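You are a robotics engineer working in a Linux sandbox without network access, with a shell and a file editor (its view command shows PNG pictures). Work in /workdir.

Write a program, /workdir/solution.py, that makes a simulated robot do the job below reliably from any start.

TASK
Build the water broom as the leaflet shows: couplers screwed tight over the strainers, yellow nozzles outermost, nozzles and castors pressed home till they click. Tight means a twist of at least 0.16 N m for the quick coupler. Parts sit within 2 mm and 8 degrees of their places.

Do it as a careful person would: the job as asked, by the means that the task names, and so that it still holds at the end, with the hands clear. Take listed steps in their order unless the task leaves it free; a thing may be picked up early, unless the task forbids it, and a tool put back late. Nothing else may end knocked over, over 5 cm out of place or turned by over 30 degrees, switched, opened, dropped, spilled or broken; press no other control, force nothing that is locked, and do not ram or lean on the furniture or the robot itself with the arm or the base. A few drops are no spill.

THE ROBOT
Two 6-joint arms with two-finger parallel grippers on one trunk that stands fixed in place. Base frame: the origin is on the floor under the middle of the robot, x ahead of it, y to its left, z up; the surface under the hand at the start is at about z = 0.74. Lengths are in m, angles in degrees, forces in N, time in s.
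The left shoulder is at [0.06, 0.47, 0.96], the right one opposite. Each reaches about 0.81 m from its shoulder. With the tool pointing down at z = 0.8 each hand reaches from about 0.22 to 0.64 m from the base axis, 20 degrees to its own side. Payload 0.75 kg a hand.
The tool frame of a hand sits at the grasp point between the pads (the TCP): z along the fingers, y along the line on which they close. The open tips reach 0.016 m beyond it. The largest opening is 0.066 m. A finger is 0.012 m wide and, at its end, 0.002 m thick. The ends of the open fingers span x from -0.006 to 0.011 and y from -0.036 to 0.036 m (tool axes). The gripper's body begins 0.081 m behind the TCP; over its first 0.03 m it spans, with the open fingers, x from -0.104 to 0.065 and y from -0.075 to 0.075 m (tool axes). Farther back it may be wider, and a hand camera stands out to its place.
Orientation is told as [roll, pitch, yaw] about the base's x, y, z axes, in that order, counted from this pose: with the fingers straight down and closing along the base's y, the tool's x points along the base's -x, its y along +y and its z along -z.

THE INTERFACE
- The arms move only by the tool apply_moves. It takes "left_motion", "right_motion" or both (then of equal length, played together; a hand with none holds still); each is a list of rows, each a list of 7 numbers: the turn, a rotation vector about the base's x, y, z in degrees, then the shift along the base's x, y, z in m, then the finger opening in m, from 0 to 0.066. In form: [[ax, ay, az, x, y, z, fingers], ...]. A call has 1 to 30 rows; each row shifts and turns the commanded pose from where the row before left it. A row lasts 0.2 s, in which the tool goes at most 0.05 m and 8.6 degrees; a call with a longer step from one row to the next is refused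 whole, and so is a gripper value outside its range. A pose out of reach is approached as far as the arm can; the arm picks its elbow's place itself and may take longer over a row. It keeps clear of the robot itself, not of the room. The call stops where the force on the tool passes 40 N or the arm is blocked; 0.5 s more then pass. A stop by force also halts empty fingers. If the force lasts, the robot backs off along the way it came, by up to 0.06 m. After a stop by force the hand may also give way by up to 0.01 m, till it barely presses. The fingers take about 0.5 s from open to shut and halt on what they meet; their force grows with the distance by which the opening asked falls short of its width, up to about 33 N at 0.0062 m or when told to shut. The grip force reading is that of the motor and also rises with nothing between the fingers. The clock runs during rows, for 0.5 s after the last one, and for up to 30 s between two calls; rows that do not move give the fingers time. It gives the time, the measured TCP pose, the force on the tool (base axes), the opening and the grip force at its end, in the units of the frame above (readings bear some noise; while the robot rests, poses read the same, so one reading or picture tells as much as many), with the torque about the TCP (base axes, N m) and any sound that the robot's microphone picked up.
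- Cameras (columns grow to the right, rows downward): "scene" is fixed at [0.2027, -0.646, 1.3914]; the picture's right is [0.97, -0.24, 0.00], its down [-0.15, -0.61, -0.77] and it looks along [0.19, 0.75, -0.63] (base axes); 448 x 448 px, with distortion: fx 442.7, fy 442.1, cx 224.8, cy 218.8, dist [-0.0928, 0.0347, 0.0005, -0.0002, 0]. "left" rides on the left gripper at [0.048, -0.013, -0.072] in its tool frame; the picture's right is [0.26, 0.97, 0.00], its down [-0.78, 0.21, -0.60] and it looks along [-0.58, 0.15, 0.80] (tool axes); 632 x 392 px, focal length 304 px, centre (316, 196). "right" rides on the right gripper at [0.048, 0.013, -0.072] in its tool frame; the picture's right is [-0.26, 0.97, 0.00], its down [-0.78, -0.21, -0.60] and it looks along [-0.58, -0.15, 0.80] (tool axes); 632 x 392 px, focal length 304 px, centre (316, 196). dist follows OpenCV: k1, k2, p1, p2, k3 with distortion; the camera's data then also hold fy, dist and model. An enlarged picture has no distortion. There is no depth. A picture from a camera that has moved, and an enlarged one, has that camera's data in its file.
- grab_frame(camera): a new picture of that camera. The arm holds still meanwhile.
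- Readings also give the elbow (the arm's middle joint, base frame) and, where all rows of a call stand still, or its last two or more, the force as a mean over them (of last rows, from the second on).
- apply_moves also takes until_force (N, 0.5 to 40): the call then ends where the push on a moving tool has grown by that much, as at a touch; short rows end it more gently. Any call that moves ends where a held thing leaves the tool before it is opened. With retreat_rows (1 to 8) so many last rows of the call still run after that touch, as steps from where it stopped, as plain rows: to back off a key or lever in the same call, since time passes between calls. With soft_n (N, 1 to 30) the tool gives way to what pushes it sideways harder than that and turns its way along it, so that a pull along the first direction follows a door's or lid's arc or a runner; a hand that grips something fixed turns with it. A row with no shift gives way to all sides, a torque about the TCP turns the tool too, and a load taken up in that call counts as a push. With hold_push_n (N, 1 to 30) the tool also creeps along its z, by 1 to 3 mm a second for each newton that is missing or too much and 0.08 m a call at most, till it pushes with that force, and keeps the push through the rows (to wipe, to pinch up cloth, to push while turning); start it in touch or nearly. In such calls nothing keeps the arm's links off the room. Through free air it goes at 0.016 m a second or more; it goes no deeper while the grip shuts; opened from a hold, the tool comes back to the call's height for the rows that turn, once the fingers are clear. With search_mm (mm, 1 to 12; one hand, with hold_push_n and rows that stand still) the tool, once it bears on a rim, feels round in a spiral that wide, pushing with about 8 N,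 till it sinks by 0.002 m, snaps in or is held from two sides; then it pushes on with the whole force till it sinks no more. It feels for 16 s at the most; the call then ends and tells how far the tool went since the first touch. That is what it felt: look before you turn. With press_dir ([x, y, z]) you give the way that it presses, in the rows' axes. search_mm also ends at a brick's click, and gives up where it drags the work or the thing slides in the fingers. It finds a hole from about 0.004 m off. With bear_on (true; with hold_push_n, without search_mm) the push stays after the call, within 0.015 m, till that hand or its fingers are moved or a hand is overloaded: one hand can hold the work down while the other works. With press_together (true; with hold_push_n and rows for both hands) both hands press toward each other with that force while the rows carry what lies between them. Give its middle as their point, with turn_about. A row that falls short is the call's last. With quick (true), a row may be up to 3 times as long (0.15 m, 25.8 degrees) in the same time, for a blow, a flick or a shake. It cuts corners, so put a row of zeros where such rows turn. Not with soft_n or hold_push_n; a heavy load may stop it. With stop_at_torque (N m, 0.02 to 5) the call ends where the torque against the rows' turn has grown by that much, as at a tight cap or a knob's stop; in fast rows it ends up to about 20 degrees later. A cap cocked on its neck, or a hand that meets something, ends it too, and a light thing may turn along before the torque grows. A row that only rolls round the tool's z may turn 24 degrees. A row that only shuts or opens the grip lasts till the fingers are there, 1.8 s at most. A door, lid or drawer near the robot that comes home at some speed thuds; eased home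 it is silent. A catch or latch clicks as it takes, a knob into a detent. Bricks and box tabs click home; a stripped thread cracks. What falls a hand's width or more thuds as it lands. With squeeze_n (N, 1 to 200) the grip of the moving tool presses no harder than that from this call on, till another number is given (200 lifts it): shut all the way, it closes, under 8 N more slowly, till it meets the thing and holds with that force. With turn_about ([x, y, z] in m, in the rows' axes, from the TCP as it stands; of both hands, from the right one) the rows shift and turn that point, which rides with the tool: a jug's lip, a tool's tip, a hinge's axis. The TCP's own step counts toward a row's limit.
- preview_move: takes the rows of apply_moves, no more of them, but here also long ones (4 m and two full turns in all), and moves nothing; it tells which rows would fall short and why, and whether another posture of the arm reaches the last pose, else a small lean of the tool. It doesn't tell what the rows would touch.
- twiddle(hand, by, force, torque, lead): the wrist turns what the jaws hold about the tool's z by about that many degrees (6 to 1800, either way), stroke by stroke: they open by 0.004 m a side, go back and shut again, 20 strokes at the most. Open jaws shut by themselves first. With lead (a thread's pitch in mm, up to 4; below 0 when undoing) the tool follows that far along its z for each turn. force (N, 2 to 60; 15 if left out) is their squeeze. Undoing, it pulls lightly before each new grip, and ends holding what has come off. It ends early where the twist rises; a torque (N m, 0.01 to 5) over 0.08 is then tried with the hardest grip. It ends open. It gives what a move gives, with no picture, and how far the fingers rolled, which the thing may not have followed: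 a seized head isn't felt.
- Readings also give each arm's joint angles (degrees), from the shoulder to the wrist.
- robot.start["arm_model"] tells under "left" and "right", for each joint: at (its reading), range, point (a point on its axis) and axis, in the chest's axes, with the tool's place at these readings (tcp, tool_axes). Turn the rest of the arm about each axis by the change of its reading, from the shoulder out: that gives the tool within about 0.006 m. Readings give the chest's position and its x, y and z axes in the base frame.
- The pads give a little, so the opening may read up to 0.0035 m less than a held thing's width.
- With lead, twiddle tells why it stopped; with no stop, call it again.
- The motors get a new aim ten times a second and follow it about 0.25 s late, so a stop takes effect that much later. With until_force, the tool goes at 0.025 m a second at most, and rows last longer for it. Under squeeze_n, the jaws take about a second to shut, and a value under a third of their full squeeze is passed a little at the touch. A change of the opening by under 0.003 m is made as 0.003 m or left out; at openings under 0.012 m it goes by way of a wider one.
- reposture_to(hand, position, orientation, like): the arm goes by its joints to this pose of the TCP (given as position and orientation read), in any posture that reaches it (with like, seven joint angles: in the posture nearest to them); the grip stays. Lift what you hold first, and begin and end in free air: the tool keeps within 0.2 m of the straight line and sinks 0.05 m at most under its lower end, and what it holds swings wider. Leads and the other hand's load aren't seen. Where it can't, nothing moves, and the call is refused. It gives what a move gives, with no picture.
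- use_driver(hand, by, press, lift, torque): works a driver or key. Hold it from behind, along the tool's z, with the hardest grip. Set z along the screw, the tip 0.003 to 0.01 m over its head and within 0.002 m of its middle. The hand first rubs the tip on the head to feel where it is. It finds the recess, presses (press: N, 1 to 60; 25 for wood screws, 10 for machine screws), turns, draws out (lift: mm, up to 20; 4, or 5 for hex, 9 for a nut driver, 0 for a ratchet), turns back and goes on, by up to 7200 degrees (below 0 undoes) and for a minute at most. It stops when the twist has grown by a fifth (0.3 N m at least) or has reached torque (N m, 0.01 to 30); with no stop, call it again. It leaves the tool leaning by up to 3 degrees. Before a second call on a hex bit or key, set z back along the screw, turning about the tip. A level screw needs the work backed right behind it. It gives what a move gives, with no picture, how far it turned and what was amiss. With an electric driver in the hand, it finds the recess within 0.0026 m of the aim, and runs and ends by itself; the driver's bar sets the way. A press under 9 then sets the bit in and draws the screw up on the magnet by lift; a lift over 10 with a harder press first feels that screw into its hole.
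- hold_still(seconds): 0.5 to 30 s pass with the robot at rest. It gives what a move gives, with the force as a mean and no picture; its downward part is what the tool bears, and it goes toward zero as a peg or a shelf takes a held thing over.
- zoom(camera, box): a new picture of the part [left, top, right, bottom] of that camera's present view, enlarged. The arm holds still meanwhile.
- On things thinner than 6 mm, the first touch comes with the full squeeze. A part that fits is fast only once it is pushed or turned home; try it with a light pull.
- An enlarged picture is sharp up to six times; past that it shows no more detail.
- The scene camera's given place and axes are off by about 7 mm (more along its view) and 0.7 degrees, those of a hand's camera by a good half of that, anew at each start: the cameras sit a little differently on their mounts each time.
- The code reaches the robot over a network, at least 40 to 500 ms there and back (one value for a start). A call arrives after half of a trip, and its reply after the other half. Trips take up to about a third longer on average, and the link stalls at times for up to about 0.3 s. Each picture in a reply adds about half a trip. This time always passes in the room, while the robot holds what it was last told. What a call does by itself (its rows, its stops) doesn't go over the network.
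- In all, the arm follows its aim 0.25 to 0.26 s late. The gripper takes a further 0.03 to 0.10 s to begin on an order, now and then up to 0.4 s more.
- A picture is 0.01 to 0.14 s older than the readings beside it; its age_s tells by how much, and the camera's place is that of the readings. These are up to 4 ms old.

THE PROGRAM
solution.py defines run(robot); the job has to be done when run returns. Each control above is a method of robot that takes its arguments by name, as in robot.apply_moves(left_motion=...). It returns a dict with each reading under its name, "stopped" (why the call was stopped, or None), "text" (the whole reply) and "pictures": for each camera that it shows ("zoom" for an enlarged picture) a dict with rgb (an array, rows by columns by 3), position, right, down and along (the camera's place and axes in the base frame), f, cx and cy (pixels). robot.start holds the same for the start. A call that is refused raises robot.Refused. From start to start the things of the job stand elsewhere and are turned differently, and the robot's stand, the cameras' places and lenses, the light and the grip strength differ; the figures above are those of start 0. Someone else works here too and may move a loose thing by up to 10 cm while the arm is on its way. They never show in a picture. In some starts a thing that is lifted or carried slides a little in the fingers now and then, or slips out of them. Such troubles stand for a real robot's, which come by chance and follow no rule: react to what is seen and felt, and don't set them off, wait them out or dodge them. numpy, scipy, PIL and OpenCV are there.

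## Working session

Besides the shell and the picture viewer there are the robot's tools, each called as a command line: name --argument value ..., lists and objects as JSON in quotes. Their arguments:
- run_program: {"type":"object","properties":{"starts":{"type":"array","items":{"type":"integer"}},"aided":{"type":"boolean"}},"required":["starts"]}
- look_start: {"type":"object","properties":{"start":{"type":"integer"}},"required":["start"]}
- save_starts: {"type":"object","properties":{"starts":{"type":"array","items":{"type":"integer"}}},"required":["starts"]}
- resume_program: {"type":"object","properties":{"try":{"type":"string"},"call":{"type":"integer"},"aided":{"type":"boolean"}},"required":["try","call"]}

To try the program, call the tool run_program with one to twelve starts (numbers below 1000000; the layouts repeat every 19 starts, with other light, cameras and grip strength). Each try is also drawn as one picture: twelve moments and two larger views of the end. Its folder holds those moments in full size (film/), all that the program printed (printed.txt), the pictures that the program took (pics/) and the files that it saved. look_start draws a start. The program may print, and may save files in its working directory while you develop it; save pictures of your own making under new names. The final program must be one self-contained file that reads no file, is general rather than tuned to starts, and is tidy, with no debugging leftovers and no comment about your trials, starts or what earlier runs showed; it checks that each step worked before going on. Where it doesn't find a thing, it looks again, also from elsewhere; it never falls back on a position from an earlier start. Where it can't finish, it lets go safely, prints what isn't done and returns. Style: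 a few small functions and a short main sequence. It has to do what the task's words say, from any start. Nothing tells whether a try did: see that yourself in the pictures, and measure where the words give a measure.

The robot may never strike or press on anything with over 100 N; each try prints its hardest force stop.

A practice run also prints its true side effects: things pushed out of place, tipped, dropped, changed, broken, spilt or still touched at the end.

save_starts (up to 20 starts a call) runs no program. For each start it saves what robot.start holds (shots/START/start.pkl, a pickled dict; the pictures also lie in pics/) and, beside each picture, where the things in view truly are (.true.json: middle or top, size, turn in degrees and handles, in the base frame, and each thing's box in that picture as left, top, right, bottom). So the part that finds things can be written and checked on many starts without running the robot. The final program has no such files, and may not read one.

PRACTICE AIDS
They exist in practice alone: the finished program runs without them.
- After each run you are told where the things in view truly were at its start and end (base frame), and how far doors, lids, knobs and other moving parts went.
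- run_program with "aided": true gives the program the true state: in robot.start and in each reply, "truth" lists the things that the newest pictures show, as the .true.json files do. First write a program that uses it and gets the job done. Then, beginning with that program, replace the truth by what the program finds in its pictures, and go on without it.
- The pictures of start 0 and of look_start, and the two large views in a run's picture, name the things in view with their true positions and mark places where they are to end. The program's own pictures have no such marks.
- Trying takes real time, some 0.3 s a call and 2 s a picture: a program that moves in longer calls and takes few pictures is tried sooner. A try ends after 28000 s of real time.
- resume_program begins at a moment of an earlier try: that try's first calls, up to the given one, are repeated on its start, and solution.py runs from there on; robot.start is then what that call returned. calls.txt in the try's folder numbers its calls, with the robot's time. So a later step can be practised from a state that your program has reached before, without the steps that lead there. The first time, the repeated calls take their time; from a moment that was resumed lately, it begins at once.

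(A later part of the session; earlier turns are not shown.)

```bash
cd /workdir && cat work.py
```

```text
from task import *


# ---------------------------------------------------------------- handling the parts

FAIR = 0.72
PITCH, TURNS = 1.41 * MM, 3.3
SNUG, TIGHT = 0.21, 0.28
TRAIL = -90 * DEG
Visit = collections.namedtuple("Visit", "arm seat tool")


def tolerance(leaning, shifting, rising=None, turning=None):
    return np.r_[np.array([leaning, leaning, turning or 3 * leaning]) * DEG,
                 np.array([shifting, shifting, rising or shifting]) * MM]


def offset(T, seat):
    """How far beside and above seat a part at T is, and how much it leans against it."""
    return np.linalg.norm((T - seat)[:2, 3]), T[2, 3] - seat[2, 3], angle(T[:3, 2], seat[:3, 2])


def skew(castor):
    return gap(pose(R=turn(UP * TRAIL)), upright(castor.T))[2]


def present_grasp(arm):
    return Grasp(9, arm, arm.held.hold, 0, inv(arm.grip), 0)


def back_off(arm, opening):
    opening = min(max(opening, arm.width + 8 * MM * (arm.opening == 0)), WIDE)
    arm.follow([opening] + arm.line(arm.tool @ pose(-UP * BACK_OFF), 0.01), rest=True, onward=True)


def shut(arm, girth):
    arm.follow([2 * girth + 4 * MM, 2 * girth - MM, 0.0], onward=True)
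    say('  width', round(arm.width * 1e3, 1), 'want', round(2e3 * girth, 1))
    return -6.5 * MM < arm.width - 2 * girth < 1.2 * MM


def push_home(arm, kind, seat):
    """Takes a fresh grip, so that the part stands straight, and presses harder and harder till there is a click."""
    start = arm.tool
    if arm.clicked or not shut(arm, kind.holds[0].girth):
        return
    for force in range(2, kind.push + 1, 2):
        played = arm.bear(seat[:3, 3], force)
        aside, above, _ = offset(arm.tool, start)
        say('  push', force, np.array(arm.reply[arm.hand + '_force']), gap(arm.tool, start) * U6, arm.reply.get('heard'))
        if not played or arm.clicked or aside > 4 * MM or above < kind.home - kind.rest - 4 * MM:
            break
    arm.bear(seat[:3, 3], 0, 1)


class Job(Survey):
    visit = None

    def hover(self, arm, T, opening):
        """Brings the open hand to a little behind T, unless it is there."""
        T = T @ pose(-UP * BACK_OFF)
        miss = gap(T, arm.tool)
        if np.linalg.norm(miss[:3]) > 10 * DEG or np.linalg.norm(miss[3:]) > 0.015 or abs(arm.width - opening) > 4 * MM:
            self.go(arm, T, opening)

    def look_at(self, arm, part, *others):
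        """The evidence for a part near its last known pose or one of the others, and its pose."""
        kind, view = part.kind, View(arm, self.parts)
        pic = arm.enlarged(view.pic, part.centre, 0.6 * kind.height + 0.012)
        rolls = kind.rolls if kind is COUPLER else [0]
        poses = [T @ pose(R=turn(UP * a)) for T in (part.T, *others) for a in rolls]
        if kind is CASTOR and part.T[2, 2] > 0.9:
            poses += [upright(part.T, a) for a in HEADINGS]
        score, T = view.locate(pic, part, poses, spread(4, 4), np.inf)
        say('  look', kind.name, round(float(score), 2), gap(T, part.T) * U6, 'at', T[:3, 3] * 1e3, T[:3, 2] * 10, 'bench', view.sure, round(float(view.share), 2), view.count, *MOVED)
        if score < LIKELY and not part.seated:
            anew, _, pose_ = recognise(pic, arm.camera, [kind], support(part.centre), arm.table, view.free(pic), view.screens())
            say('  anew', round(float(anew), 2), pose_ is not None and gap(pose_, part.T) * U6)
            if anew > score + 0.05:
                return anew, pose_
        return score, T

    def inspect(self, arm, point=None):
        """Sees where the camera is and how the held part lies in the fingers. Gives the evidence for that."""
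        part, kind = arm.held, arm.held.kind
        self.check_hold(arm)
        view = View(arm, self.parts)
        middle, radius = apply(arm.tool @ arm.grip, UP * kind.height / 2), 0.5 * kind.height + 0.008
        if point is not None:
            middle, radius = (middle + point) / 2, radius + np.linalg.norm(middle - point) / 2
        pic = arm.enlarged(view.pic, middle, radius)
        slides = [shifted(about(UP * 0.008, EY * a * DEG), np.array([x, 0, z]) * MM)
                  for a, x, z in itertools.product((0, -20, 20), (0, -6, 6), (0, -6, 6))]
        freedom = np.kron(np.eye(2), inv(arm.mount)[:3, :3]) * np.r_[np.array([1.5, 6, 1.5]) * DEG, 3 * MM, 0.7 * MM, 3 * MM]
        score, T = view.locate(pic, part, [arm.tool @ slide @ arm.grip for slide in slides], freedom, FAIR)
        say('  inhand', round(float(score), 2), gap(inv(arm.tool) @ T, arm.grip) * U6, 'w', round(arm.width * 1e3, 1), 'bench', view.sure, round(float(view.share), 2), view.count, *MOVED)
        if score > POSSIBLE:
            arm.grip = inv(arm.tool) @ T
        if point is not None:
            view.refine(pic)
        return score

    def pick(self, move, least):
        """Takes a part, once it is seen from close by with the evidence least."""
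        part, grasp = move.part, move.grasp
        arm, hold, kind, planned = grasp.arm, grasp.hold, part.kind, part.T
        part.failed.append(planned @ grasp.G)
        self.go(arm, planned @ grasp.G @ pose(-UP * BACK_OFF), grasp.opening)
        score, part.T = self.look_at(arm, part)
        if score < least:
            part.T = planned
            self.forget(part)
            raise Mishap(f"the {kind.name} is no longer where it was")
        goal = (part.T if kind is CASTOR else frame(part.T[:3, 3], part.T[:3, 2], planned[:3, 0])) @ grasp.G
        part.score, change = max(score, part.score), gap(goal, planned @ grasp.G)
        if np.linalg.norm(change[:3]) > 15 * DEG or np.linalg.norm(change[3:]) > 0.008:
            part.failed.pop()
            raise Mishap(f"the {kind.name} lies otherwise than it was seen")
        arm.follow(arm.line(goal, 0.008), rest=True)
        arm.settle(goal, tolerance(3, 1.2), 3)
        say('  settled', gap(goal, arm.tool) * U6, np.array(arm.reply[arm.hand + '_force']))
        if np.linalg.norm(gap(goal, arm.tool)[3:]) > 4 * MM or not shut(arm, hold.girth):
            back_off(arm, grasp.opening)
            raise Mishap(f"the fingers did not get hold of the {kind.name}")
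        arm.held, arm.grip, part.hold = part, inv(arm.tool) @ part.T, hold
        arm.grip[1, 3] -= apply(arm.grip, (hold.trail, 0, hold.height))[1]
        arm.follow(arm.line(shifted(arm.tool, UP * 0.03), 0.01))
        if self.inspect(arm) < POSSIBLE:
            raise Mishap(f"the {kind.name} lies badly in the fingers")
        part.failed.clear()

    def let_go(self, arm, press=False):
        part = arm.held
        part.T, arm.held = arm.tool @ arm.grip, None
        if press:
            push_home(arm, part.kind, part.T)
        back_off(arm, 2 * part.hold.girth + 9 * MM)

    def put_down(self, arm, planner):
        """Leaves the held part at a free place from which it can be taken well."""
        part = arm.held
        T = planner.rest(part, [present_grasp(arm)])[2]
        if T is None:
            raise Stuck(f"there is no place to put the {part.kind.name} down")
        say('put down', part.kind.name, T[:3, 3] * 1e3, T[:3, 2])
        self.go(arm, shifted(T, UP * 0.02) @ inv(arm.grip))
        self.inspect(arm)
        arm.settle(shifted(T, UP * 0.006) @ inv(arm.grip), tolerance(2, 2), 2)
        arm.follow(arm.line(shifted(T, -UP * 0.002) @ inv(arm.grip), 0.003), rest=True)
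        say('  down', gap(arm.tool @ arm.grip, T) * U6, np.array(arm.reply[arm.hand + '_force']))
        self.let_go(arm)
        part.moves += 1

    def insert(self, arm, planner):
        """Sets the held part into or over what takes it."""
        kind, obstacles = arm.held.kind, planner.round_seat(planner.others(arm.held))
        worth, seat = setting(present_grasp(arm), seatings(kind, planner.y, 5), obstacles)
        if worth < -3.5:
            raise Mishap(f"the {kind.name} cannot be fitted as it lies in the fingers")
        mouth = shifted(seat, UP * (kind.mouth - kind.home))
        self.go(arm, shifted(mouth, UP * 0.02) @ inv(arm.grip))
        self.visit = Visit(arm, seat, seat @ inv(arm.grip))
        arm.sounds.clear()
        for _ in range(6):
            if self.inspect(arm, mouth[:3, 3] - UP * 0.004) < POSSIBLE:
                break
            aside, above, lean = offset(arm.tool @ arm.grip, mouth)
            say('  foot', ((arm.tool @ arm.grip) - mouth)[:3, 3] * 1e3, 'lean', round(lean / DEG, 1), np.array(arm.reply[arm.hand + '_force']))
            if aside < 8 * MM and above < 0.7 * (kind.rest - kind.mouth):
                return
            if aside > 3 * MM or above > -2 * MM:
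                if above < 1.5 * MM:
                    arm.follow(arm.line(shifted(arm.tool, UP * (5 * MM - above)), 0.005))
                above = 3 * MM
            goal = shifted(mouth, UP * above) @ inv(arm.grip)
            arm.settle(goal, tolerance(1.5, 1, 1.5, 1.5 if kind is CASTOR else None), 4)
            say('  aligned', gap(goal, arm.tool) * U6)
            if aside < 9 * MM and lean < 8 * DEG:
                arm.seek()
        raise Mishap(f"the {kind.name} did not go onto its seat")

    def occupant(self, kind, higher=0.0):
        """The part that sits on the seat last visited, if a look shows one or it was heard to click."""
        arm, seat, tool = self.visit
        rest, girth = shifted(seat, UP * (kind.rest - kind.home)), kind.holds[0].girth
        self.hover(arm, shifted(tool, UP * (kind.rest - kind.home + higher)), 2 * girth + 9 * MM)
        if not any(p.kind is kind and p.distance(seat[:3, 3]) < 0.015 for p in self.parts):
            self.parts.append(Part(kind, rest))
        part = min((p for p in self.parts if p.kind is kind), key=lambda p: p.distance(seat[:3, 3]))
        part.seated = False
        cocked = [shifted(about(rest[:3, 3], heading(a) * 12 * DEG) @ rest, UP * 2 * MM) for a in HEADINGS[::6]]
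        part.score, part.T = self.look_at(arm, part, rest, seat, *cocked)
        if part.score < FAIR and kind.push and arm.clicked:
            part.score, part.T = 1.0, seat
        aside, above, lean = offset(part.T, rest)
        if part.score < POSSIBLE:
            self.forget(part, seat[:3, 3])
        elif aside < 8 * MM and above < 4.5 * MM and lean < 20 * DEG:
            part.score, part.seated = 1.0, True
            return part

    def way_to_hub(self, castor):
        """How to get at the hub of a castor on its pin, as its wheel stands now."""
        seat, obstacles = frame(self.visit.seat[:3, 3], UP, castor.T[:3, 0]), self.around(castor)
        ways = [g for arm in self.arms for g in grasps(arm, Part(CASTOR, seat), CASTOR.holds[0], obstacles, SEATING_TILTS)]
        if not ways:
            raise Stuck("there is no room to press the castor")
        grasp = max(ways, key=lambda g: g.merit - abs(g.tilt - 46 * DEG))
        say('hub', grasp.arm.hand, round(grasp.tilt / DEG), round(grasp.merit, 2), (seat @ grasp.G)[:3, 2])
        return Visit(grasp.arm, seat, seat @ grasp.G)

    def press(self, part):
        """Takes hold of a part on its seat and presses it home."""
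        if part.kind is CASTOR:
            self.visit = self.way_to_hub(part)
        (arm, seat, tool), kind = self.visit, part.kind
        goal, opening = shifted(tool, UP * max(offset(part.T, seat)[1], 0)), 2 * kind.holds[0].girth + 9 * MM
        self.hover(arm, goal, opening)
        self.see_seated(arm, part)
        arm.follow(arm.line(goal, 0.008), rest=True)
        if arm.settle(goal, tolerance(3, 1.5)):
            push_home(arm, kind, seat)
        back_off(arm, opening)
        self.see_seated(arm, part)

    def around(self, part):
        return Obstacles([p for p in self.parts if p.distance(part.centre) > 0.01])

    def sweeps(self, part, height, depth, ease):
        return list(sweeps(self.arms, np.r_[part.T[:2, 3], height], depth, ease, self.around(part)))

    def see_seated(self, arm, part):
        score, T = self.look_at(arm, part, upright(part.T))
        if score < POSSIBLE or offset(T, part.T)[0] > 6 * MM:
            raise Mishap(f"the {part.kind.name} is not seen on its seat")
        part.T = T

    def enter(self, sweep, part, azimuth):
        """Brings the open fingers round a coupler."""
        arm = sweep.arm
        self.go(arm, sweep.at(sweep.door) @ pose(-UP * BACK_OFF), TURNING_OPENING)
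        self.see_seated(arm, part)
        sweep.point = np.r_[part.T[:2, 3], sweep.point[2]]
        arm.follow(arm.line(sweep.at(sweep.door), 0.008) + sweep.path(sweep.door, azimuth), rest=True)

    def leave(self, sweep, azimuth):
        arm, door = sweep.arm, sweep.at(sweep.door)
        arm.follow([TURNING_OPENING] + sweep.path(azimuth, sweep.door) + arm.line(door @ pose(-UP * BACK_OFF), 0.01, door),
                   rest=True, onward=True)

    def stroke(self, sweep, start, span):
        """Grips a coupler's sleeve and turns it clockwise bit by bit. Gives where that ended, and if the twist rose."""
        arm, path = sweep.arm, [0.0] + sweep.path(start, start - span, 1.5 * MM)
        arm.settle(sweep.at(start), tolerance(2, 1.5), 2)
        for steps in np.array_split(np.arange(len(path)), max(len(path) // 4, 1)):
            arm.follow([path[k] for k in steps], onward=True)
            say('  stroke', steps[-1], 'w', round(arm.width * 1e3, 1), 'twist', round(arm.twist(sweep.point), 2), np.array(arm.reply[arm.hand + '_force']), np.array(arm.reply[arm.hand + '_torque']) * 100, gap(arm.tool, sweep.at(start - span * steps[-1] / (len(path) - 1))) * U6)
            snug = arm.twist(sweep.point) > SNUG
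            if snug or arm.width < COUPLER.holds[0].girth * 1.7:
                break
        return start - span * steps[-1] / (len(path) - 1), snug

    def spin(self, part, turns, jammed):
        """Runs a coupler down its thread, and tells whether the twist rose. One that is jammed or cocked is first
        turned back, which sets it straight."""
        sweep = max(self.sweeps(part, min(part.T[2, 3], COUPLER.rest) + 0.0245, DEPTHS[0], 4.5), default=None,
                    key=lambda s: min(s.hi - s.lo, 130) - abs(s.tilt - 42) + 15 * (not s.arm.parked))
        if sweep is None or sweep.hi - sweep.lo < 20:
            raise Stuck("there is no room to turn the coupler")
        arm, span = sweep.arm, min(sweep.hi - sweep.lo, 120)
        start = (sweep.hi + sweep.lo + span) / 2
        say('spin', arm.hand, 'tilt', sweep.tilt, sweep.lo, sweep.hi, 'door', sweep.door, 'turns', round(turns, 2))
        azimuth = start - span * (jammed or angle(part.T[:3, 2], UP) > 6 * DEG)
        self.enter(sweep, part, azimuth)
        if azimuth < start:
            arm.follow([0.0] + sweep.path(azimuth, start) + [TURNING_OPENING], rest=True, onward=True)
        for count in range(int(np.ceil(turns * 360 / (span - 2)))):
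            if count:
                arm.follow([TURNING_OPENING] + sweep.path(azimuth, start), rest=True, onward=True)
            azimuth, snug = self.stroke(sweep, start, span)
            if snug:
                break
        self.leave(sweep, azimuth)
        self.see_seated(arm, part)
        return snug

    def tighten(self, part):
        """Takes a coupler by two flats of its hexagon and turns it on. Tells whether it took the full twist."""
        flats = np.arctan2(part.T[1, 0], part.T[0, 0]) / DEG + np.arange(-270, 271, 60)
        options = [(late / 16 + abs(s.tilt - 48) / 15 + abs(a - s.door) / 100 + 0.7 * s.arm.parked
                    - min(s.arm.ease(s.at(a - late - 6)), 10) / 5, s, a - late)
                   for s in self.sweeps(part, 0.0435, DEPTHS[1], 2) for a in flats for late in (0, 6, 12, 18, 24)
                   if s.lo + 10 <= a - late <= s.hi]
        if not options:
            raise Stuck("there is no room to tighten the coupler")
        _, sweep, start = min(options, key=lambda o: o[0])
        arm = sweep.arm
        say('tighten', arm.hand, 'tilt', sweep.tilt, sweep.lo, sweep.hi, 'door', sweep.door, 'start', round(start), 'flat', round(flats[5]))
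        self.enter(sweep, part, start)
        arm.follow(sweep.path(start, start - 7), onward=True)
        friction = arm.twist(sweep.point)
        arm.follow(sweep.path(start - 7, start), rest=True)
        arm.settle(sweep.at(start), tolerance(1.5, 1.2), 3)
        arm.follow([0.0], onward=True)
        say('  hex', 'friction', round(friction, 2), 'w', round(arm.width * 1e3, 1), 'twist', round(arm.twist(sweep.point), 2))
        for azimuth in start - 1.25 * np.arange(1, 14):
            arm.follow(sweep.path(azimuth + 1.25, azimuth), onward=True)
            twist = arm.twist(sweep.point) - friction
            say('  hex', round(azimuth), 'w', round(arm.width * 1e3, 1), 'twist', round(twist, 2), np.array(arm.reply[arm.hand + '_force']), gap(arm.tool, sweep.at(azimuth)) * U6)
            if twist > TIGHT:
                break
        self.leave(sweep, azimuth)
        return twist > TIGHT

    def screw(self, part):
        left, snug = TURNS, False
        for _ in range(8):
            try:
                snug = self.spin(part, np.clip(left + 0.3, 0.6, TURNS), snug and left > 2.5)
                left = (part.T[2, 3] - COUPLER.home) / PITCH
                if left < (1.3 if snug else 0.6) and self.tighten(part):
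                    return
            except Mishap as mishap:
                say('MISHAP', mishap)
                print(f"Trying again: {mishap}.")
        raise Stuck("the coupler could not be screwed tight")

    def swivel(self, part):
        """Takes a castor on its pin by the wheel and turns it toward TRAIL, by a quarter turn or so at the most."""
        planned = upright(part.T)
        ways = swivels(self.arms, planned, skew(part), self.around(part))
        grasp, by = max(ways, key=lambda way: way[0].merit, default=(None, 0))
        if grasp is None:
            raise Stuck("there is no room to turn the castor")
        arm, G = grasp.arm, grasp.G
        self.go(arm, planned @ G @ pose(-UP * BACK_OFF), grasp.opening)
        self.see_seated(arm, part)
        start = upright(part.T)
        change = gap(start, planned)[2]
        if abs(change) > 12 * DEG:
            return
        arm.follow(arm.line(start @ G, 0.008), rest=True)
        arm.settle(start @ G, tolerance(2, 1.2), 3)
        if shut(arm, grasp.hold.girth):
            for angles in np.array_split(np.linspace(0, by - change, 13)[1:], 4):
                arm.follow([arm.joints(upright(start, a) @ G) for a in angles], onward=True)
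                say('  swivel', round(angles[-1] / DEG), 'w', round(arm.width * 1e3, 1), 'twist', round(arm.twist(start[:3, 3]), 2), np.array(arm.reply[arm.hand + '_force']), gap(arm.tool, upright(start, angles[-1]) @ G) * U6)
                if abs(arm.twist(start[:3, 3])) > TIGHT:
                    break
        back_off(arm, grasp.opening)
        self.see_seated(arm, part)

    def click(self, part):
        """Presses a part on its seat till it has clicked home. A castor is first turned as the leaflet shows it,
        since it pops out if it is turned afterwards."""
        for _ in range(8):
            clicked = self.visit.arm.clicked
            say('click', clicked, part.kind is CASTOR and round(skew(part) / DEG, 1))
            if part.kind is CASTOR and abs(skew(part)) > (4.5 if clicked else 3.5) * DEG:
                self.swivel(part)
            elif not clicked:
                self.press(part)
            else:
                return
        raise Mishap(f"the {part.kind.name} has not clicked home")

    def bring(self, planner, least):
        """Makes one move toward the planner's seat, and tells whether that has brought a part there."""
        kind = planner.kind
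        if self.hints or not any(p.kind is kind and not p.seated and p.score > LIKELY for p in self.parts):
            self.hunt([kind])
        move = planner.best()
        if move is None or move.merit < -7.5:
            for part in [p for p in self.parts if not p.seated and (p.kind is kind or p.failed)]:
                self.forget(part)
            raise Mishap(f"no {kind.name} was found that can be taken")
        part, arm = move.part, move.grasp.arm
        say('move', part.kind.name, part.centre * 1e3, part.T[:3, 2], arm.hand, 'tilt', round(move.grasp.tilt / DEG), 'direct', move.direct, 'merit', round(move.merit, 2))
        self.pick(move, least)
        if move.direct:
            self.insert(arm, planner)
            self.let_go(arm, press=kind in (YELLOW, GREEN))
        return move.direct

    def attempt(self, kind, y, least):
        """Goes on with fitting a part of the kind at y, and tells whether it is fitted now."""
        planner = Planner(self.arms, self.parts, kind, y)
        for arm in self.arms:
            if arm.held:
                self.put_down(arm, planner)
        part = self.visit and self.occupant(kind, 0.025)
        if not part:
            self.visit = None
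            if not self.bring(planner, least):
                return False
            part = self.occupant(kind)
        if not part:
            raise Mishap(f"the {kind.name} does not sit on its seat")
        if kind.push:
            self.click(part)
        if kind is COUPLER:
            self.screw(part)
        part.T, self.visit = frame(self.visit.seat[:3, 3], UP, part.T[:3, 0]), None
        return True

    def mount(self, kind, y):
        for tries in range(14):
            try:
                if self.attempt(kind, y, max(FAIR - 0.025 * tries, POSSIBLE)):
                    return
            except Mishap as mishap:
                say('MISHAP', mishap)
                print(f"Trying again: {mishap}.")
        raise Stuck(f"a {kind.name} could not be fitted")

    def stand_clear(self):
        """Puts down what is held and takes both hands away."""
        for arm in self.arms:
            if arm.held:
                try:
                    self.put_down(arm, Planner(self.arms, self.parts, None, 0))
                except Stuck as why:
                    print(why)
            if arm.held:
                T = arm.tool @ arm.grip
                arm.follow(arm.line(shifted(arm.tool, UP * (support(T[:3, 3])[2] - arm.held.kind.lowest(T))), 0.004))
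                self.let_go(arm)
        for arm in self.arms:
            if not arm.parked:
                self.park(arm)
```

```bash
cd /workdir && cat plan.py task.py
```

```text
from scene import *


# ---------------------------------------------------------------- choosing grasps

class Obstacles:
    """The table, the bench and some parts, as convex solids."""

    def __init__(self, parts):
        things = [(BENCH, PLACE), (SURROUNDINGS, PLACE)] + [(p.kind.shape, p.T) for p in parts]
        self.planes = [planes @ inv(T) for shape, T in things for planes in shape.solids]
        corners = [apply(T, c) for shape, T in things for c in shape.corners]
        self.lo, self.hi = (np.array([f(c, 0) for c in corners]) + d for f, d in ((np.min, -0.012), (np.max, 0.012)))

    def room(self, T, opening, back=0.0):
        """The least room, up to a few mm, that the gripper has at T and as it backs off from there."""
        pts, margin = hand_cloud(round(opening, 4), back)
        pts = apply(T, pts)
        room = np.minimum(pts[:, 2] + MM - margin, 5 * MM).min()
        for k in np.flatnonzero(((self.lo < pts.max(0)) & (self.hi > pts.min(0))).all(1)):
            near = ((pts > self.lo[k]) & (pts < self.hi[k])).all(1)
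            if near.any():
                planes = self.planes[k]
                room = min(room, ((pts[near] @ planes[:, :3].T + planes[:, 3]).max(1) - margin[near]).min())
        return room


@functools.lru_cache(None)
def hand_cloud(opening, back):
    """The gripper's points, with those that it sweeps when it backs off, and the margin that each should keep."""
    pts = hand_points(opening)
    margin = 1.5 * MM + 0.03 * (0.016 - pts[:, 2])
    if back:
        return np.r_[pts, pts[::2] - UP * back], np.r_[margin, margin[::2]]
    return pts, margin


Grasp = collections.namedtuple("Grasp", "merit arm hold tilt G opening")
Move = collections.namedtuple("Move", "merit part grasp direct")
DEPTHS = 9 * MM, 6.5 * MM, 4 * MM
BACK_OFF = 0.04
SEATING_TILTS = np.array([25, 33, 40, 46, 52, 57, 62]) * DEG
CARRYING_TILTS = np.array([0, 15, -15, 30, -30, 45, 55, 70, -70, 90, -90, 110, -110, 125, -125, 135, -135, 145]) * DEG
GOOD, POOR = 2.0, 0.3


def pinching(point, azimuth, tilt, depth):
    """The tool's pose with point so deep between the fingertips."""
    return pose(point, tool_axes(azimuth, tilt)) @ pose(UP * (depth - 0.016))


def grasp_pose(kind, hold, tilt, depth, around):
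    """The tool in the part's frame, tilted against its axis, with the fingertips clear of the part's ends."""
    tips = [tool_axes(around, tilt)[2] @ [x * MM, 0, depth] for x in (-4.3, 6)]
    height = hold.height
    if abs(tilt) < 70 * DEG and hold is kind.holds[0]:
        height = max(height, kind.low - min(tips))
    elif abs(tilt) > 105 * DEG:
        height = min(height, kind.height - 2.5 * MM - max(tips))
    return pinching((hold.trail, 0, height), around, tilt, depth) @ pose(R=turn(UP * hold.roll))


def snug(kind, G, girth):
    """Whether the fingers can shut to girth without meeting the part anywhere else."""
    pts = hand_cloud(round(2 * girth, 4), 0)[0]
    return np.all(kind.shape.distance(apply(G, pts)) > np.where(pts[:, 2] > -0.008, -MM, 1.5 * MM))


def usable(arm, T, above=0.12):
    """The arm's ease at T and on the way to it from above, where the tool points down enough."""
    if T[2, 2] > -np.cos(66 * DEG) or abs(T[2, 1]) > 0.45:
        return -1
    hover, ease = T @ pose(-UP * BACK_OFF), 99
    for P, rise, grace in ((T, 0, 0), (hover, 0, 0), (T, 0.05, 1), (hover, 0.05, 3), (T, above, 5)):
        if ease > 0:
            ease = min(ease, arm.ease(shifted(P, UP * rise)) + grace)
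    return ease


def merit(ease, room):
    return min(ease, 12) / 12 + min(room, 4 * MM) / (2 * MM) - 3 * (room < 0)


def grasps(arm, part, hold, obstacles, tilts):
    """The best way to take a part by a hold for each of the tilts. In a tight place the hand may be off centre."""
    kind, T, found = part.kind, part.T, []
    arounds = np.arctan2(-T[2, 1], -T[2, 0]) + np.arange(30) * 12 * DEG
    if hold.side is not ANY:
        arounds = arounds[np.abs(np.sin(arounds - hold.side)) < 0.37]
    dodges = [side * d for side in (-1, 1) for d in [EY * 2 * MM] + [EX * 4 * MM] * bool(hold.roll)]

    def rate(G, opening, worth):
        room = obstacles.room(T @ G, opening, BACK_OFF)
        repeats = sum(np.linalg.norm(gap(T @ G, F)[:3]) < 14 * DEG for F in part.failed)
        return Grasp(worth + merit(ease, room) - 3 * abs((T @ G)[2, 1]) - repeats, arm, hold, tilt, G, opening), room

    for tilt in [np.pi / 2] if hold.roll else tilts:
        options = []
        for around in arounds:
            ease = usable(arm, T @ grasp_pose(kind, hold, tilt, DEPTHS[0], around))
            for depth, spare in itertools.product(DEPTHS, (12 * MM, 7 * MM)) if ease > 0 else ():
                G, opening = grasp_pose(kind, hold, tilt, depth, around), 2 * hold.girth + spare
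                worth = (depth + spare / 2 - 15 * MM) / (6 * MM)
                grasp, room = rate(G, opening, worth)
                options.append((grasp, G))
                if -7 * MM < room < MM and spare < 8 * MM and depth < DEPTHS[0]:
                    options += [(rate(G @ pose(d), opening, worth - 0.5)[0], G) for d in dodges]
                if room > 3 * MM or room < -14 * MM:
                    break
        options.sort(key=lambda o: -o[0].merit)
        found += itertools.islice((grasp for grasp, G in options if snug(kind, G, hold.girth)), 1)
    return found


def setting(grasp, poses, obstacles):
    """The merit of the best of the poses to set a part down in, and that pose."""
    options = [(-99, None)]
    for T in poses:
        ease = usable(grasp.arm, T @ grasp.G)
        if ease > 0:
            options.append((merit(ease, obstacles.room(T @ grasp.G, 2 * grasp.hold.girth + 8 * MM, BACK_OFF)) + ease / 100, T))
    return max(options, key=lambda o: o[0])


def seatings(kind, y, step=15):
    """A part's poses on the seat at y. A castor's wheel lies along the bar."""
    turns = (90, -90) if kind is CASTOR else range(0, 360, step)
    return [pose((0, y * MM, kind.home), turn(UP * a * DEG)) for a in turns]


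def rests(kind, grasp, point):
    """The poses in which a held part can be left over point, standing or lying. Where the fingertips reach lower
    than the part, it is let go a little over the surface."""
    tips = apply(grasp.G, hand_cloud(round(2 * grasp.hold.girth, 4), 0)[0])
    roll = -np.arctan2(grasp.G[1, 2], grasp.G[0, 2])
    ways = [(np.pi / 2, roll, 5 * MM)] + [(0, 0, 2 * MM)] * (kind not in (YELLOW, GREEN))
    for (tilt, roll, drop), azimuth in itertools.product(ways, HEADINGS[::2]):
        T = kind.resting(point, azimuth, tilt, roll)
        yield shifted(T, UP * np.clip(point[2] + 3.5 * MM - apply(T, tips)[:, 2].min(), 0, drop))


class Planner:
    """Finds the next move that brings a part of some kind to the seat at y: straight there, by a resting place
    from which it can be taken in a better way or by the other arm, or by first moving a part that is in the way."""

    def __init__(self, arms, parts, kind, y):
        self.arms, self.parts, self.kind, self.y = arms, parts, kind, y

    def tilts(self):
        """For each arm, the tilts with which it can reach the seat."""
        kind, hold, fitted = self.kind, self.kind.holds[0], self.round_seat([p for p in self.parts if p.seated])
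        arounds = [0] if hold.side is ANY else hold.side + np.array([-20, 0, 20]) * DEG

        def reaches(arm, tilt, around):
            grasp = Grasp(0, arm, hold, tilt, grasp_pose(kind, hold, tilt, DEPTHS[0], around), 0)
            return setting(grasp, seatings(kind, self.y), fitted)[0] > 0

        return {arm: [tilt for tilt in SEATING_TILTS if any(reaches(arm, tilt, a) for a in arounds)] for arm in self.arms}

    def round_seat(self, parts):
        return Obstacles([p for p in parts if not p.seated or p.distance(EY * self.y * MM) > 0.01])

    def others(self, *parts):
        return [p for p in self.parts if p not in parts]

    def direct(self, part, others):
        best, obstacles, at_seat = Move(-99, part, None, True), Obstacles(others), self.round_seat(others)
        for arm in self.arms:
            for grasp in grasps(arm, part, self.kind.holds[0], obstacles, self.tilts[arm]):
                if 1.1 * grasp.merit + 0.3 > best.merit:
                    worth = setting(grasp, seatings(self.kind, self.y), at_seat)[0]
                    worth = min(worth, grasp.merit) + 0.1 * (worth + grasp.merit) - 0.5 * grasp.tilt
                    best = max(best, Move(worth, part, grasp, True), key=lambda m: m.merit)
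        return best

    def resting_places(self, kind, others):
        """Some level, free places apart from each other, the roomiest first."""
        size, chosen = 0.6 * kind.height + 0.008, []
        places = [support(p) for p in grid((-0.235, -0.1), (-0.2, 0.26), 0.02)]
        flat = [p for p in places if all(support(p + d)[2] == p[2] for d in circle(size, 0, 8))
                and (p[2] == 0 or (p[0] > -0.14 and abs(p[1]) < 0.16 and kind is not CASTOR))]
        space = [min([o.distance(p) - o.kind.height / 2 for o in others] + [0.08]) for p in flat]
        middle = np.mean([arm.root[1, 3] for arm in self.arms])
        for p, room in sorted(zip(flat, space), key=lambda f: 0.1 * abs(f[0][1] - middle) - f[1]):
            if room > size and all(np.linalg.norm(p - c) > 0.05 for c in chosen):
                chosen.append(p)
        return chosen[:8]

    def rest(self, part, firsts):
        """Of the grasps firsts, the one with which a part can best be left somewhere and taken on from there.
        Gives the merit, the grasp and the pose to leave the part in."""
        others, best = self.others(part), (-99, None, None)
        obstacles = Obstacles(others)
        for point in sorted(self.resting_places(part.kind, others), key=part.distance):
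            onward = {}
            for grasp in firsts:
                for T in rests(part.kind, grasp, point) if grasp.merit > best[0] + 0.1 else ():
                    worth = min(grasp.merit, setting(grasp, [T], obstacles)[0])
                    if worth > best[0] + 0.1:
                        left = Part(part.kind, shifted(T, UP * (point[2] - part.kind.lowest(T))))
                        way = tuple(T[:3, 2].round(2)), part.kind is CASTOR and tuple(T[:3, 1].round())
                        if way not in onward:
                            onward[way] = self.direct(left, others).merit if part.kind is self.kind else 9
                        anyhow = -1 - 2 * part.moves - abs(T[0, 2])
                        best = max(best, (min(worth, max(onward[way], anyhow)), grasp, T), key=lambda b: b[0])
            if best[0] > min(GOOD, max(g.merit for g in firsts) - 0.2):
                break
        return best

    def carrying(self, part, others):
        """A few good grasps to carry a part with, by its other holds too if the first will not do."""
        obstacles, found = Obstacles(others), []
        for hold in part.kind.holds:
            if max([g.merit for g in found], default=0) < 1:
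                found += [g for arm in self.arms for g in grasps(arm, part, hold, obstacles, CARRYING_TILTS)]
        found.sort(key=lambda g: 0.3 * (part.T @ g.G)[2, 2] - g.merit)
        return found[:6] + [g for g in found[6:] if g.merit > found[0].merit - 2]

    def relay(self, part):
        firsts = self.carrying(part, self.others(part))
        worth, grasp, _ = self.rest(part, firsts) if firsts else (-99, None, None)
        return Move(worth, part, grasp, False)

    def clearing(self, part):
        """The moves that take a neighbour out of a part's way."""
        def ease(*gone):
            return max([g.merit for g in self.carrying(part, self.others(part, *gone))], default=-99)

        now = ease()
        for other in self.others(part) if now < POOR else ():
            if not other.seated and other.distance(part.centre) < 0.09:
                freed = ease(other)
                if freed > now + 1.5:
                    move = self.relay(other)
                    yield move._replace(merit=min(move.merit, freed) - 0.3)

    def best(self):
        def worth(move):
            return move.merit - 0.8 * (not move.direct) - 0.4 * len(move.part.failed) - 2 * (move.part.score < LIKELY)

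        loose = [p for p in self.parts if not p.seated]
        loose = [p for p in loose if p.distance(EY * self.y * MM) < 0.016] or [p for p in loose if p.kind is self.kind]
        moves = [self.direct(part, self.others(part)) if part.kind is self.kind else self.relay(part) for part in loose]
        for part in loose:
            if max(map(worth, moves)) < GOOD - 1:
                moves.append(self.relay(part))
        for part in loose:
            if max(m.merit for m in moves) < POOR:
                moves += self.clearing(part)
        return max((m for m in moves if m.grasp), key=worth, default=None)


# ---------------------------------------------------------------- choosing how to turn a coupler or a castor

TURNING_OPENING = 0.037


class Sweep:
    """The headings lo to hi, in degrees, through which an arm can swing round a coupler that it holds at point.
    It comes and goes at the heading door."""

    def __init__(self, arm, point, tilt, depth):
        self.arm, self.point, self.tilt, self.depth = arm, point, tilt, depth
        self.lo = self.hi = self.door = None

    def at(self, azimuth, sunk=0.0):
        return pinching(self.point - UP * sunk, azimuth * DEG, self.tilt * DEG, self.depth)

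    def path(self, start, end, sunk=0.0):
        steps = np.linspace(0, 1, int(abs(end - start) / 8) + 2)[1:]
        return [self.arm.joints(self.at(start + k * (end - start), k * sunk)) for k in steps]


def sweeps(arms, point, depth, ease, obstacles):
    for arm, tilt in itertools.product(arms, range(30, 67, 4)):
        sweep = Sweep(arm, point, tilt, depth)

        def clear(azimuth, back=0.0):
            T = sweep.at(azimuth)
            return arm.ease(T) > ease and obstacles.room(T, TURNING_OPENING, back) > -1.5 * MM

        for good, azimuths in itertools.groupby(range(-120, 121, 4), clear):
            azimuths = list(azimuths)
            doors = {a: min(usable(arm, sweep.at(a)), 14) - abs(a) / 30 for a in azimuths if good and clear(a, BACK_OFF)
                     and usable(arm, sweep.at(a)) > 1 and arm.ease(sweep.at(a) @ pose(-UP * BACK_OFF)) > 3}
            if doors:
                found = Sweep(arm, point, tilt, depth)
                found.lo, found.hi, found.door = azimuths[0], azimuths[-1], max(doors, key=doors.get)
                yield found


def upright(T, turned=0.0):
    """The pose T without its lean, and turned about its axis."""
    return frame(T[:3, 3], UP, T[:3, 0]) @ pose(R=turn(UP * turned))


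def swivels(arms, start, skew, obstacles):
    """The grasps and angles to turn a castor at start by its wheel: by skew, or by a part of that. The fingers may
    come a little askew, as the wheel turns into them."""
    quarters = [-np.pi / 2, np.pi / 2] if abs(skew) > 160 * DEG else [np.sign(skew) * np.pi / 2]
    turns = [(skew, 4)] * int(abs(skew) < 110 * DEG) + [(by / k, 3.5 / k) for by in quarters for k in (1, 2, 4)
                                                       if abs(by / k) < abs(skew) - 15 * DEG]
    for arm, hold, side, tilt, askew in itertools.product(arms, CASTOR.holds[2:], (0, np.pi), SEATING_TILTS, (0, -0.2, 0.2)):
        G, opening = grasp_pose(CASTOR, hold, tilt, DEPTHS[0], hold.side + side), 2 * hold.girth + 12 * MM
        for by, gain in turns if usable(arm, upright(start, askew) @ G, 0.05) > 0 and snug(CASTOR, G, hold.girth) else ():
            path = [upright(start, a) @ G for a in np.linspace(askew, by, 19)]
            ease = min([arm.ease(T) for T in path] + [usable(arm, path[-1], 0.05)])
            if ease > 0:
                worth = gain + merit(ease, min(obstacles.room(T, opening, BACK_OFF) for T in path[::3])) - 5 * abs(askew)
                yield Grasp(worth - abs(tilt - 40 * DEG), arm, hold, tilt, inv(start) @ path[0], opening), by - askew
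from plan import *


# ---------------------------------------------------------------- getting about and finding things

class Stuck(Exception):
    """The job cannot go on."""


class Mishap(Stuck):
    """Something went wrong that another try may mend."""


LOOKOUTS = ((-0.05, -0.22), (-0.22, -0.2), (-0.22, -0.05), (-0.22, 0.08), (-0.22, 0.25), (-0.05, 0.28), (-0.05, 0.12),
            (-0.25, 0.38), (-0.2, -0.34))


def overview(arm, point, distance=0.33):
    """A tool pose from which the camera sees a point of the table as steeply as the arm's reach allows."""
    for tilt in range(-20, 50, 5):
        R = tool_axes(arm.bearing(point), tilt * DEG)
        T = pose(point - R @ apply(arm.mount, unit(np.array([0.03, -0.27, 1])) * distance), R)
        if arm.ease(T) > 5:
            break
    return T


class Survey:
    """The two arms and what is known of the parts."""

    def __init__(self, robot):
        sounds = []
        self.arms = [Arm(robot, "left", sounds), Arm(robot, "right", sounds)]
        self.parts, self.hints, self.rounds = [], [], 0

    def ceiling(self):
        """The heights to keep over, far from the bar and near it. A part is carried low, so that it cannot fall far."""
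        held = [arm.held for arm in self.arms if arm.held]
        parts = [p for p in self.parts if p not in held]
        high = 0.03 + max([PIN_TOP * MM] + [p.top for p in parts])
        low = 0.025 + max([0.04] + [p.top for p in parts if not p.seated])
        return (-0.13, -0.06), (low if held else high, high)

    def go(self, arm, T, opening=None):
        """Parks the other arm, and brings this one to T over everything."""
        for other in self.arms:
            if other is not arm and not other.parked:
                self.park(other)
        arm.error = np.zeros(6)
        arm.follow(arm.travel(T, self.ceiling(), opening), rest=True)
        self.check_hold(arm)
        miss = gap(T, arm.tool)
        say('  go', arm.hand, T[:3, 3] * 1e3, 'miss', miss * U6, 'q', arm.q / DEG)
        if np.linalg.norm(miss[:3]) > 12 * DEG or np.linalg.norm(miss[3:]) > 0.035:
            raise Mishap(f"the {arm.hand} hand did not get to its place")

    def check_hold(self, arm):
        part = arm.held
        if part and arm.width < part.hold.girth:
            arm.held = None
            self.forget(part, arm.tool[:3, 3], part.centre)
            raise Mishap(f"the {part.kind.name} slipped out of the fingers")

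    def park(self, arm):
        arm.follow(arm.travel(arm.root @ pose((0.23, 0, 0.09), DOWN), self.ceiling()))
        arm.parked = True

    def see_bench(self, arm, points, middle, reach):
        """Looks at the points in turn till the bench shows within reach of middle. Gives its pose from the camera."""
        for point in points:
            self.go(arm, overview(arm, np.array([*point, 0])))
            pic = arm.picture()
            arm.check_mount(pic)
            say('mount', arm.hand, arm.mount_share, gap(arm.mount, arm.told_mount) * U6)
            camera, fingers = arm.camera, (fingers_shape(arm.width), inv(arm.mount), MM)
            free = ~outline(pic, fingers[0].corners, fingers[1], 4)
            poses = [pose((*middle, 0), turn(UP * a * DEG)) for a in range(-12, 13, 3)]
            shifts = grid((-reach[0], reach[0]), (-reach[1], reach[1]), 0.005)
            fits = [fit([pic], [(BENCH, PLACE)], inv(camera) @ T, spread(3, 6), [fingers], reaches=(6, 3, 3))
                    for T in likeliest(pic, camera, BENCH, poses, shifts, free, 4)]
            T, share, count, _ = max(fits, key=lambda f: (f[1] - 0.5) * f[2])
            say('bench', arm.hand, share, count, (camera @ T)[:3, 3] * 1e3)
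            if share > 0.68 and count > 500:
                return T
        raise Stuck("the spray bar was not found")

    def find_bench(self):
        """Finds the bench, whose frame is used from then on, and lets each arm learn where it stands."""
        left, right = self.arms
        T = self.see_bench(left, [(0.5, 0.08), (0.47, 0.16), (0.45, 0)], (0.57, 0.07), (0.12, 0.2))
        origin = (left.camera @ T)[:3, 3] * [1, 1, 0]
        for arm in self.arms:
            arm.root = shifted(arm.root, -origin)
        left.learn(inv(T) @ inv(left.mount))
        self.scan(left)
        T = self.see_bench(right, [(-0.05, -0.08), (-0.08, -0.16), (-0.1, 0)], (0, 0), (0.06, 0.06))
        right.learn(inv(T) @ inv(right.mount))
        self.scan(right)

    def scan(self, arm):
        """Adds the parts that the camera shows now and that are not well known yet."""
        view = View(arm, self.parts)
        for colour, point in view.spots():
            kinds = [kind for kind in KINDS if kind.colour == colour or (colour, kind) == ("brass", YELLOW)]
            size = kinds[0].height
            known = any(p.kind in kinds and p.score > LIKELY and p.distance(point) < 0.5 * size + 0.002 for p in self.parts)
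            if not known and view.shows(point + UP * 0.012, 0.6 * size):
                score, kind, T = view.identify(kinds, point)
                say('  spot', colour, point * 1e3, round(float(score), 2), kind and (kind.name, Part(kind, T).centre * 1e3, T[:3, 2] * 10))
                if score > POSSIBLE:
                    self.note(Part(kind, T, score).ground(arm.camera[:3, 3]))

    def note(self, part):
        """Keeps a sighting unless there is a better one of the same thing, and drops needless doubtful ones."""
        rivals = [p for p in self.parts if p.distance(part.centre) < (0.022 if p.kind is part.kind is CASTOR else 0.012)]
        if all(not p.seated and p.score < part.score for p in rivals):
            self.parts[:] = [p for p in self.parts if p not in rivals] + [part]
        self.parts[:] = [p for p in self.parts if p.score > LIKELY or self.known(p.kind) < KINDS[p.kind]]

    def known(self, kind):
        return sum(p.kind is kind and p.score > LIKELY for p in self.parts)

    def forget(self, part, *places):
        """Drops a part that is no longer where it was, and notes where to look for it first."""
        self.parts.remove(part)
        self.hints = [place[:2] for place in places or [part.centre]] + self.hints

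    def hunt(self, kinds):
        """Looks over the bench till all parts of the kinds are known, each time from other places."""
        offset = heading(2.4 * self.rounds)[:2] * 0.05 * (self.rounds > 0)
        points, self.hints = self.hints + [offset + point for point in LOOKOUTS], []
        for point in points:
            if all(self.known(kind) >= KINDS[kind] for kind in kinds):
                break
            arm = min(self.arms, key=lambda a: np.linalg.norm(a.root[:2, 3] - point))
            self.go(arm, overview(arm, np.array([*point, 0]), 0.33 - 0.04 * (self.rounds % 2)), WIDE)
            self.scan(arm)
        self.rounds += 1
```

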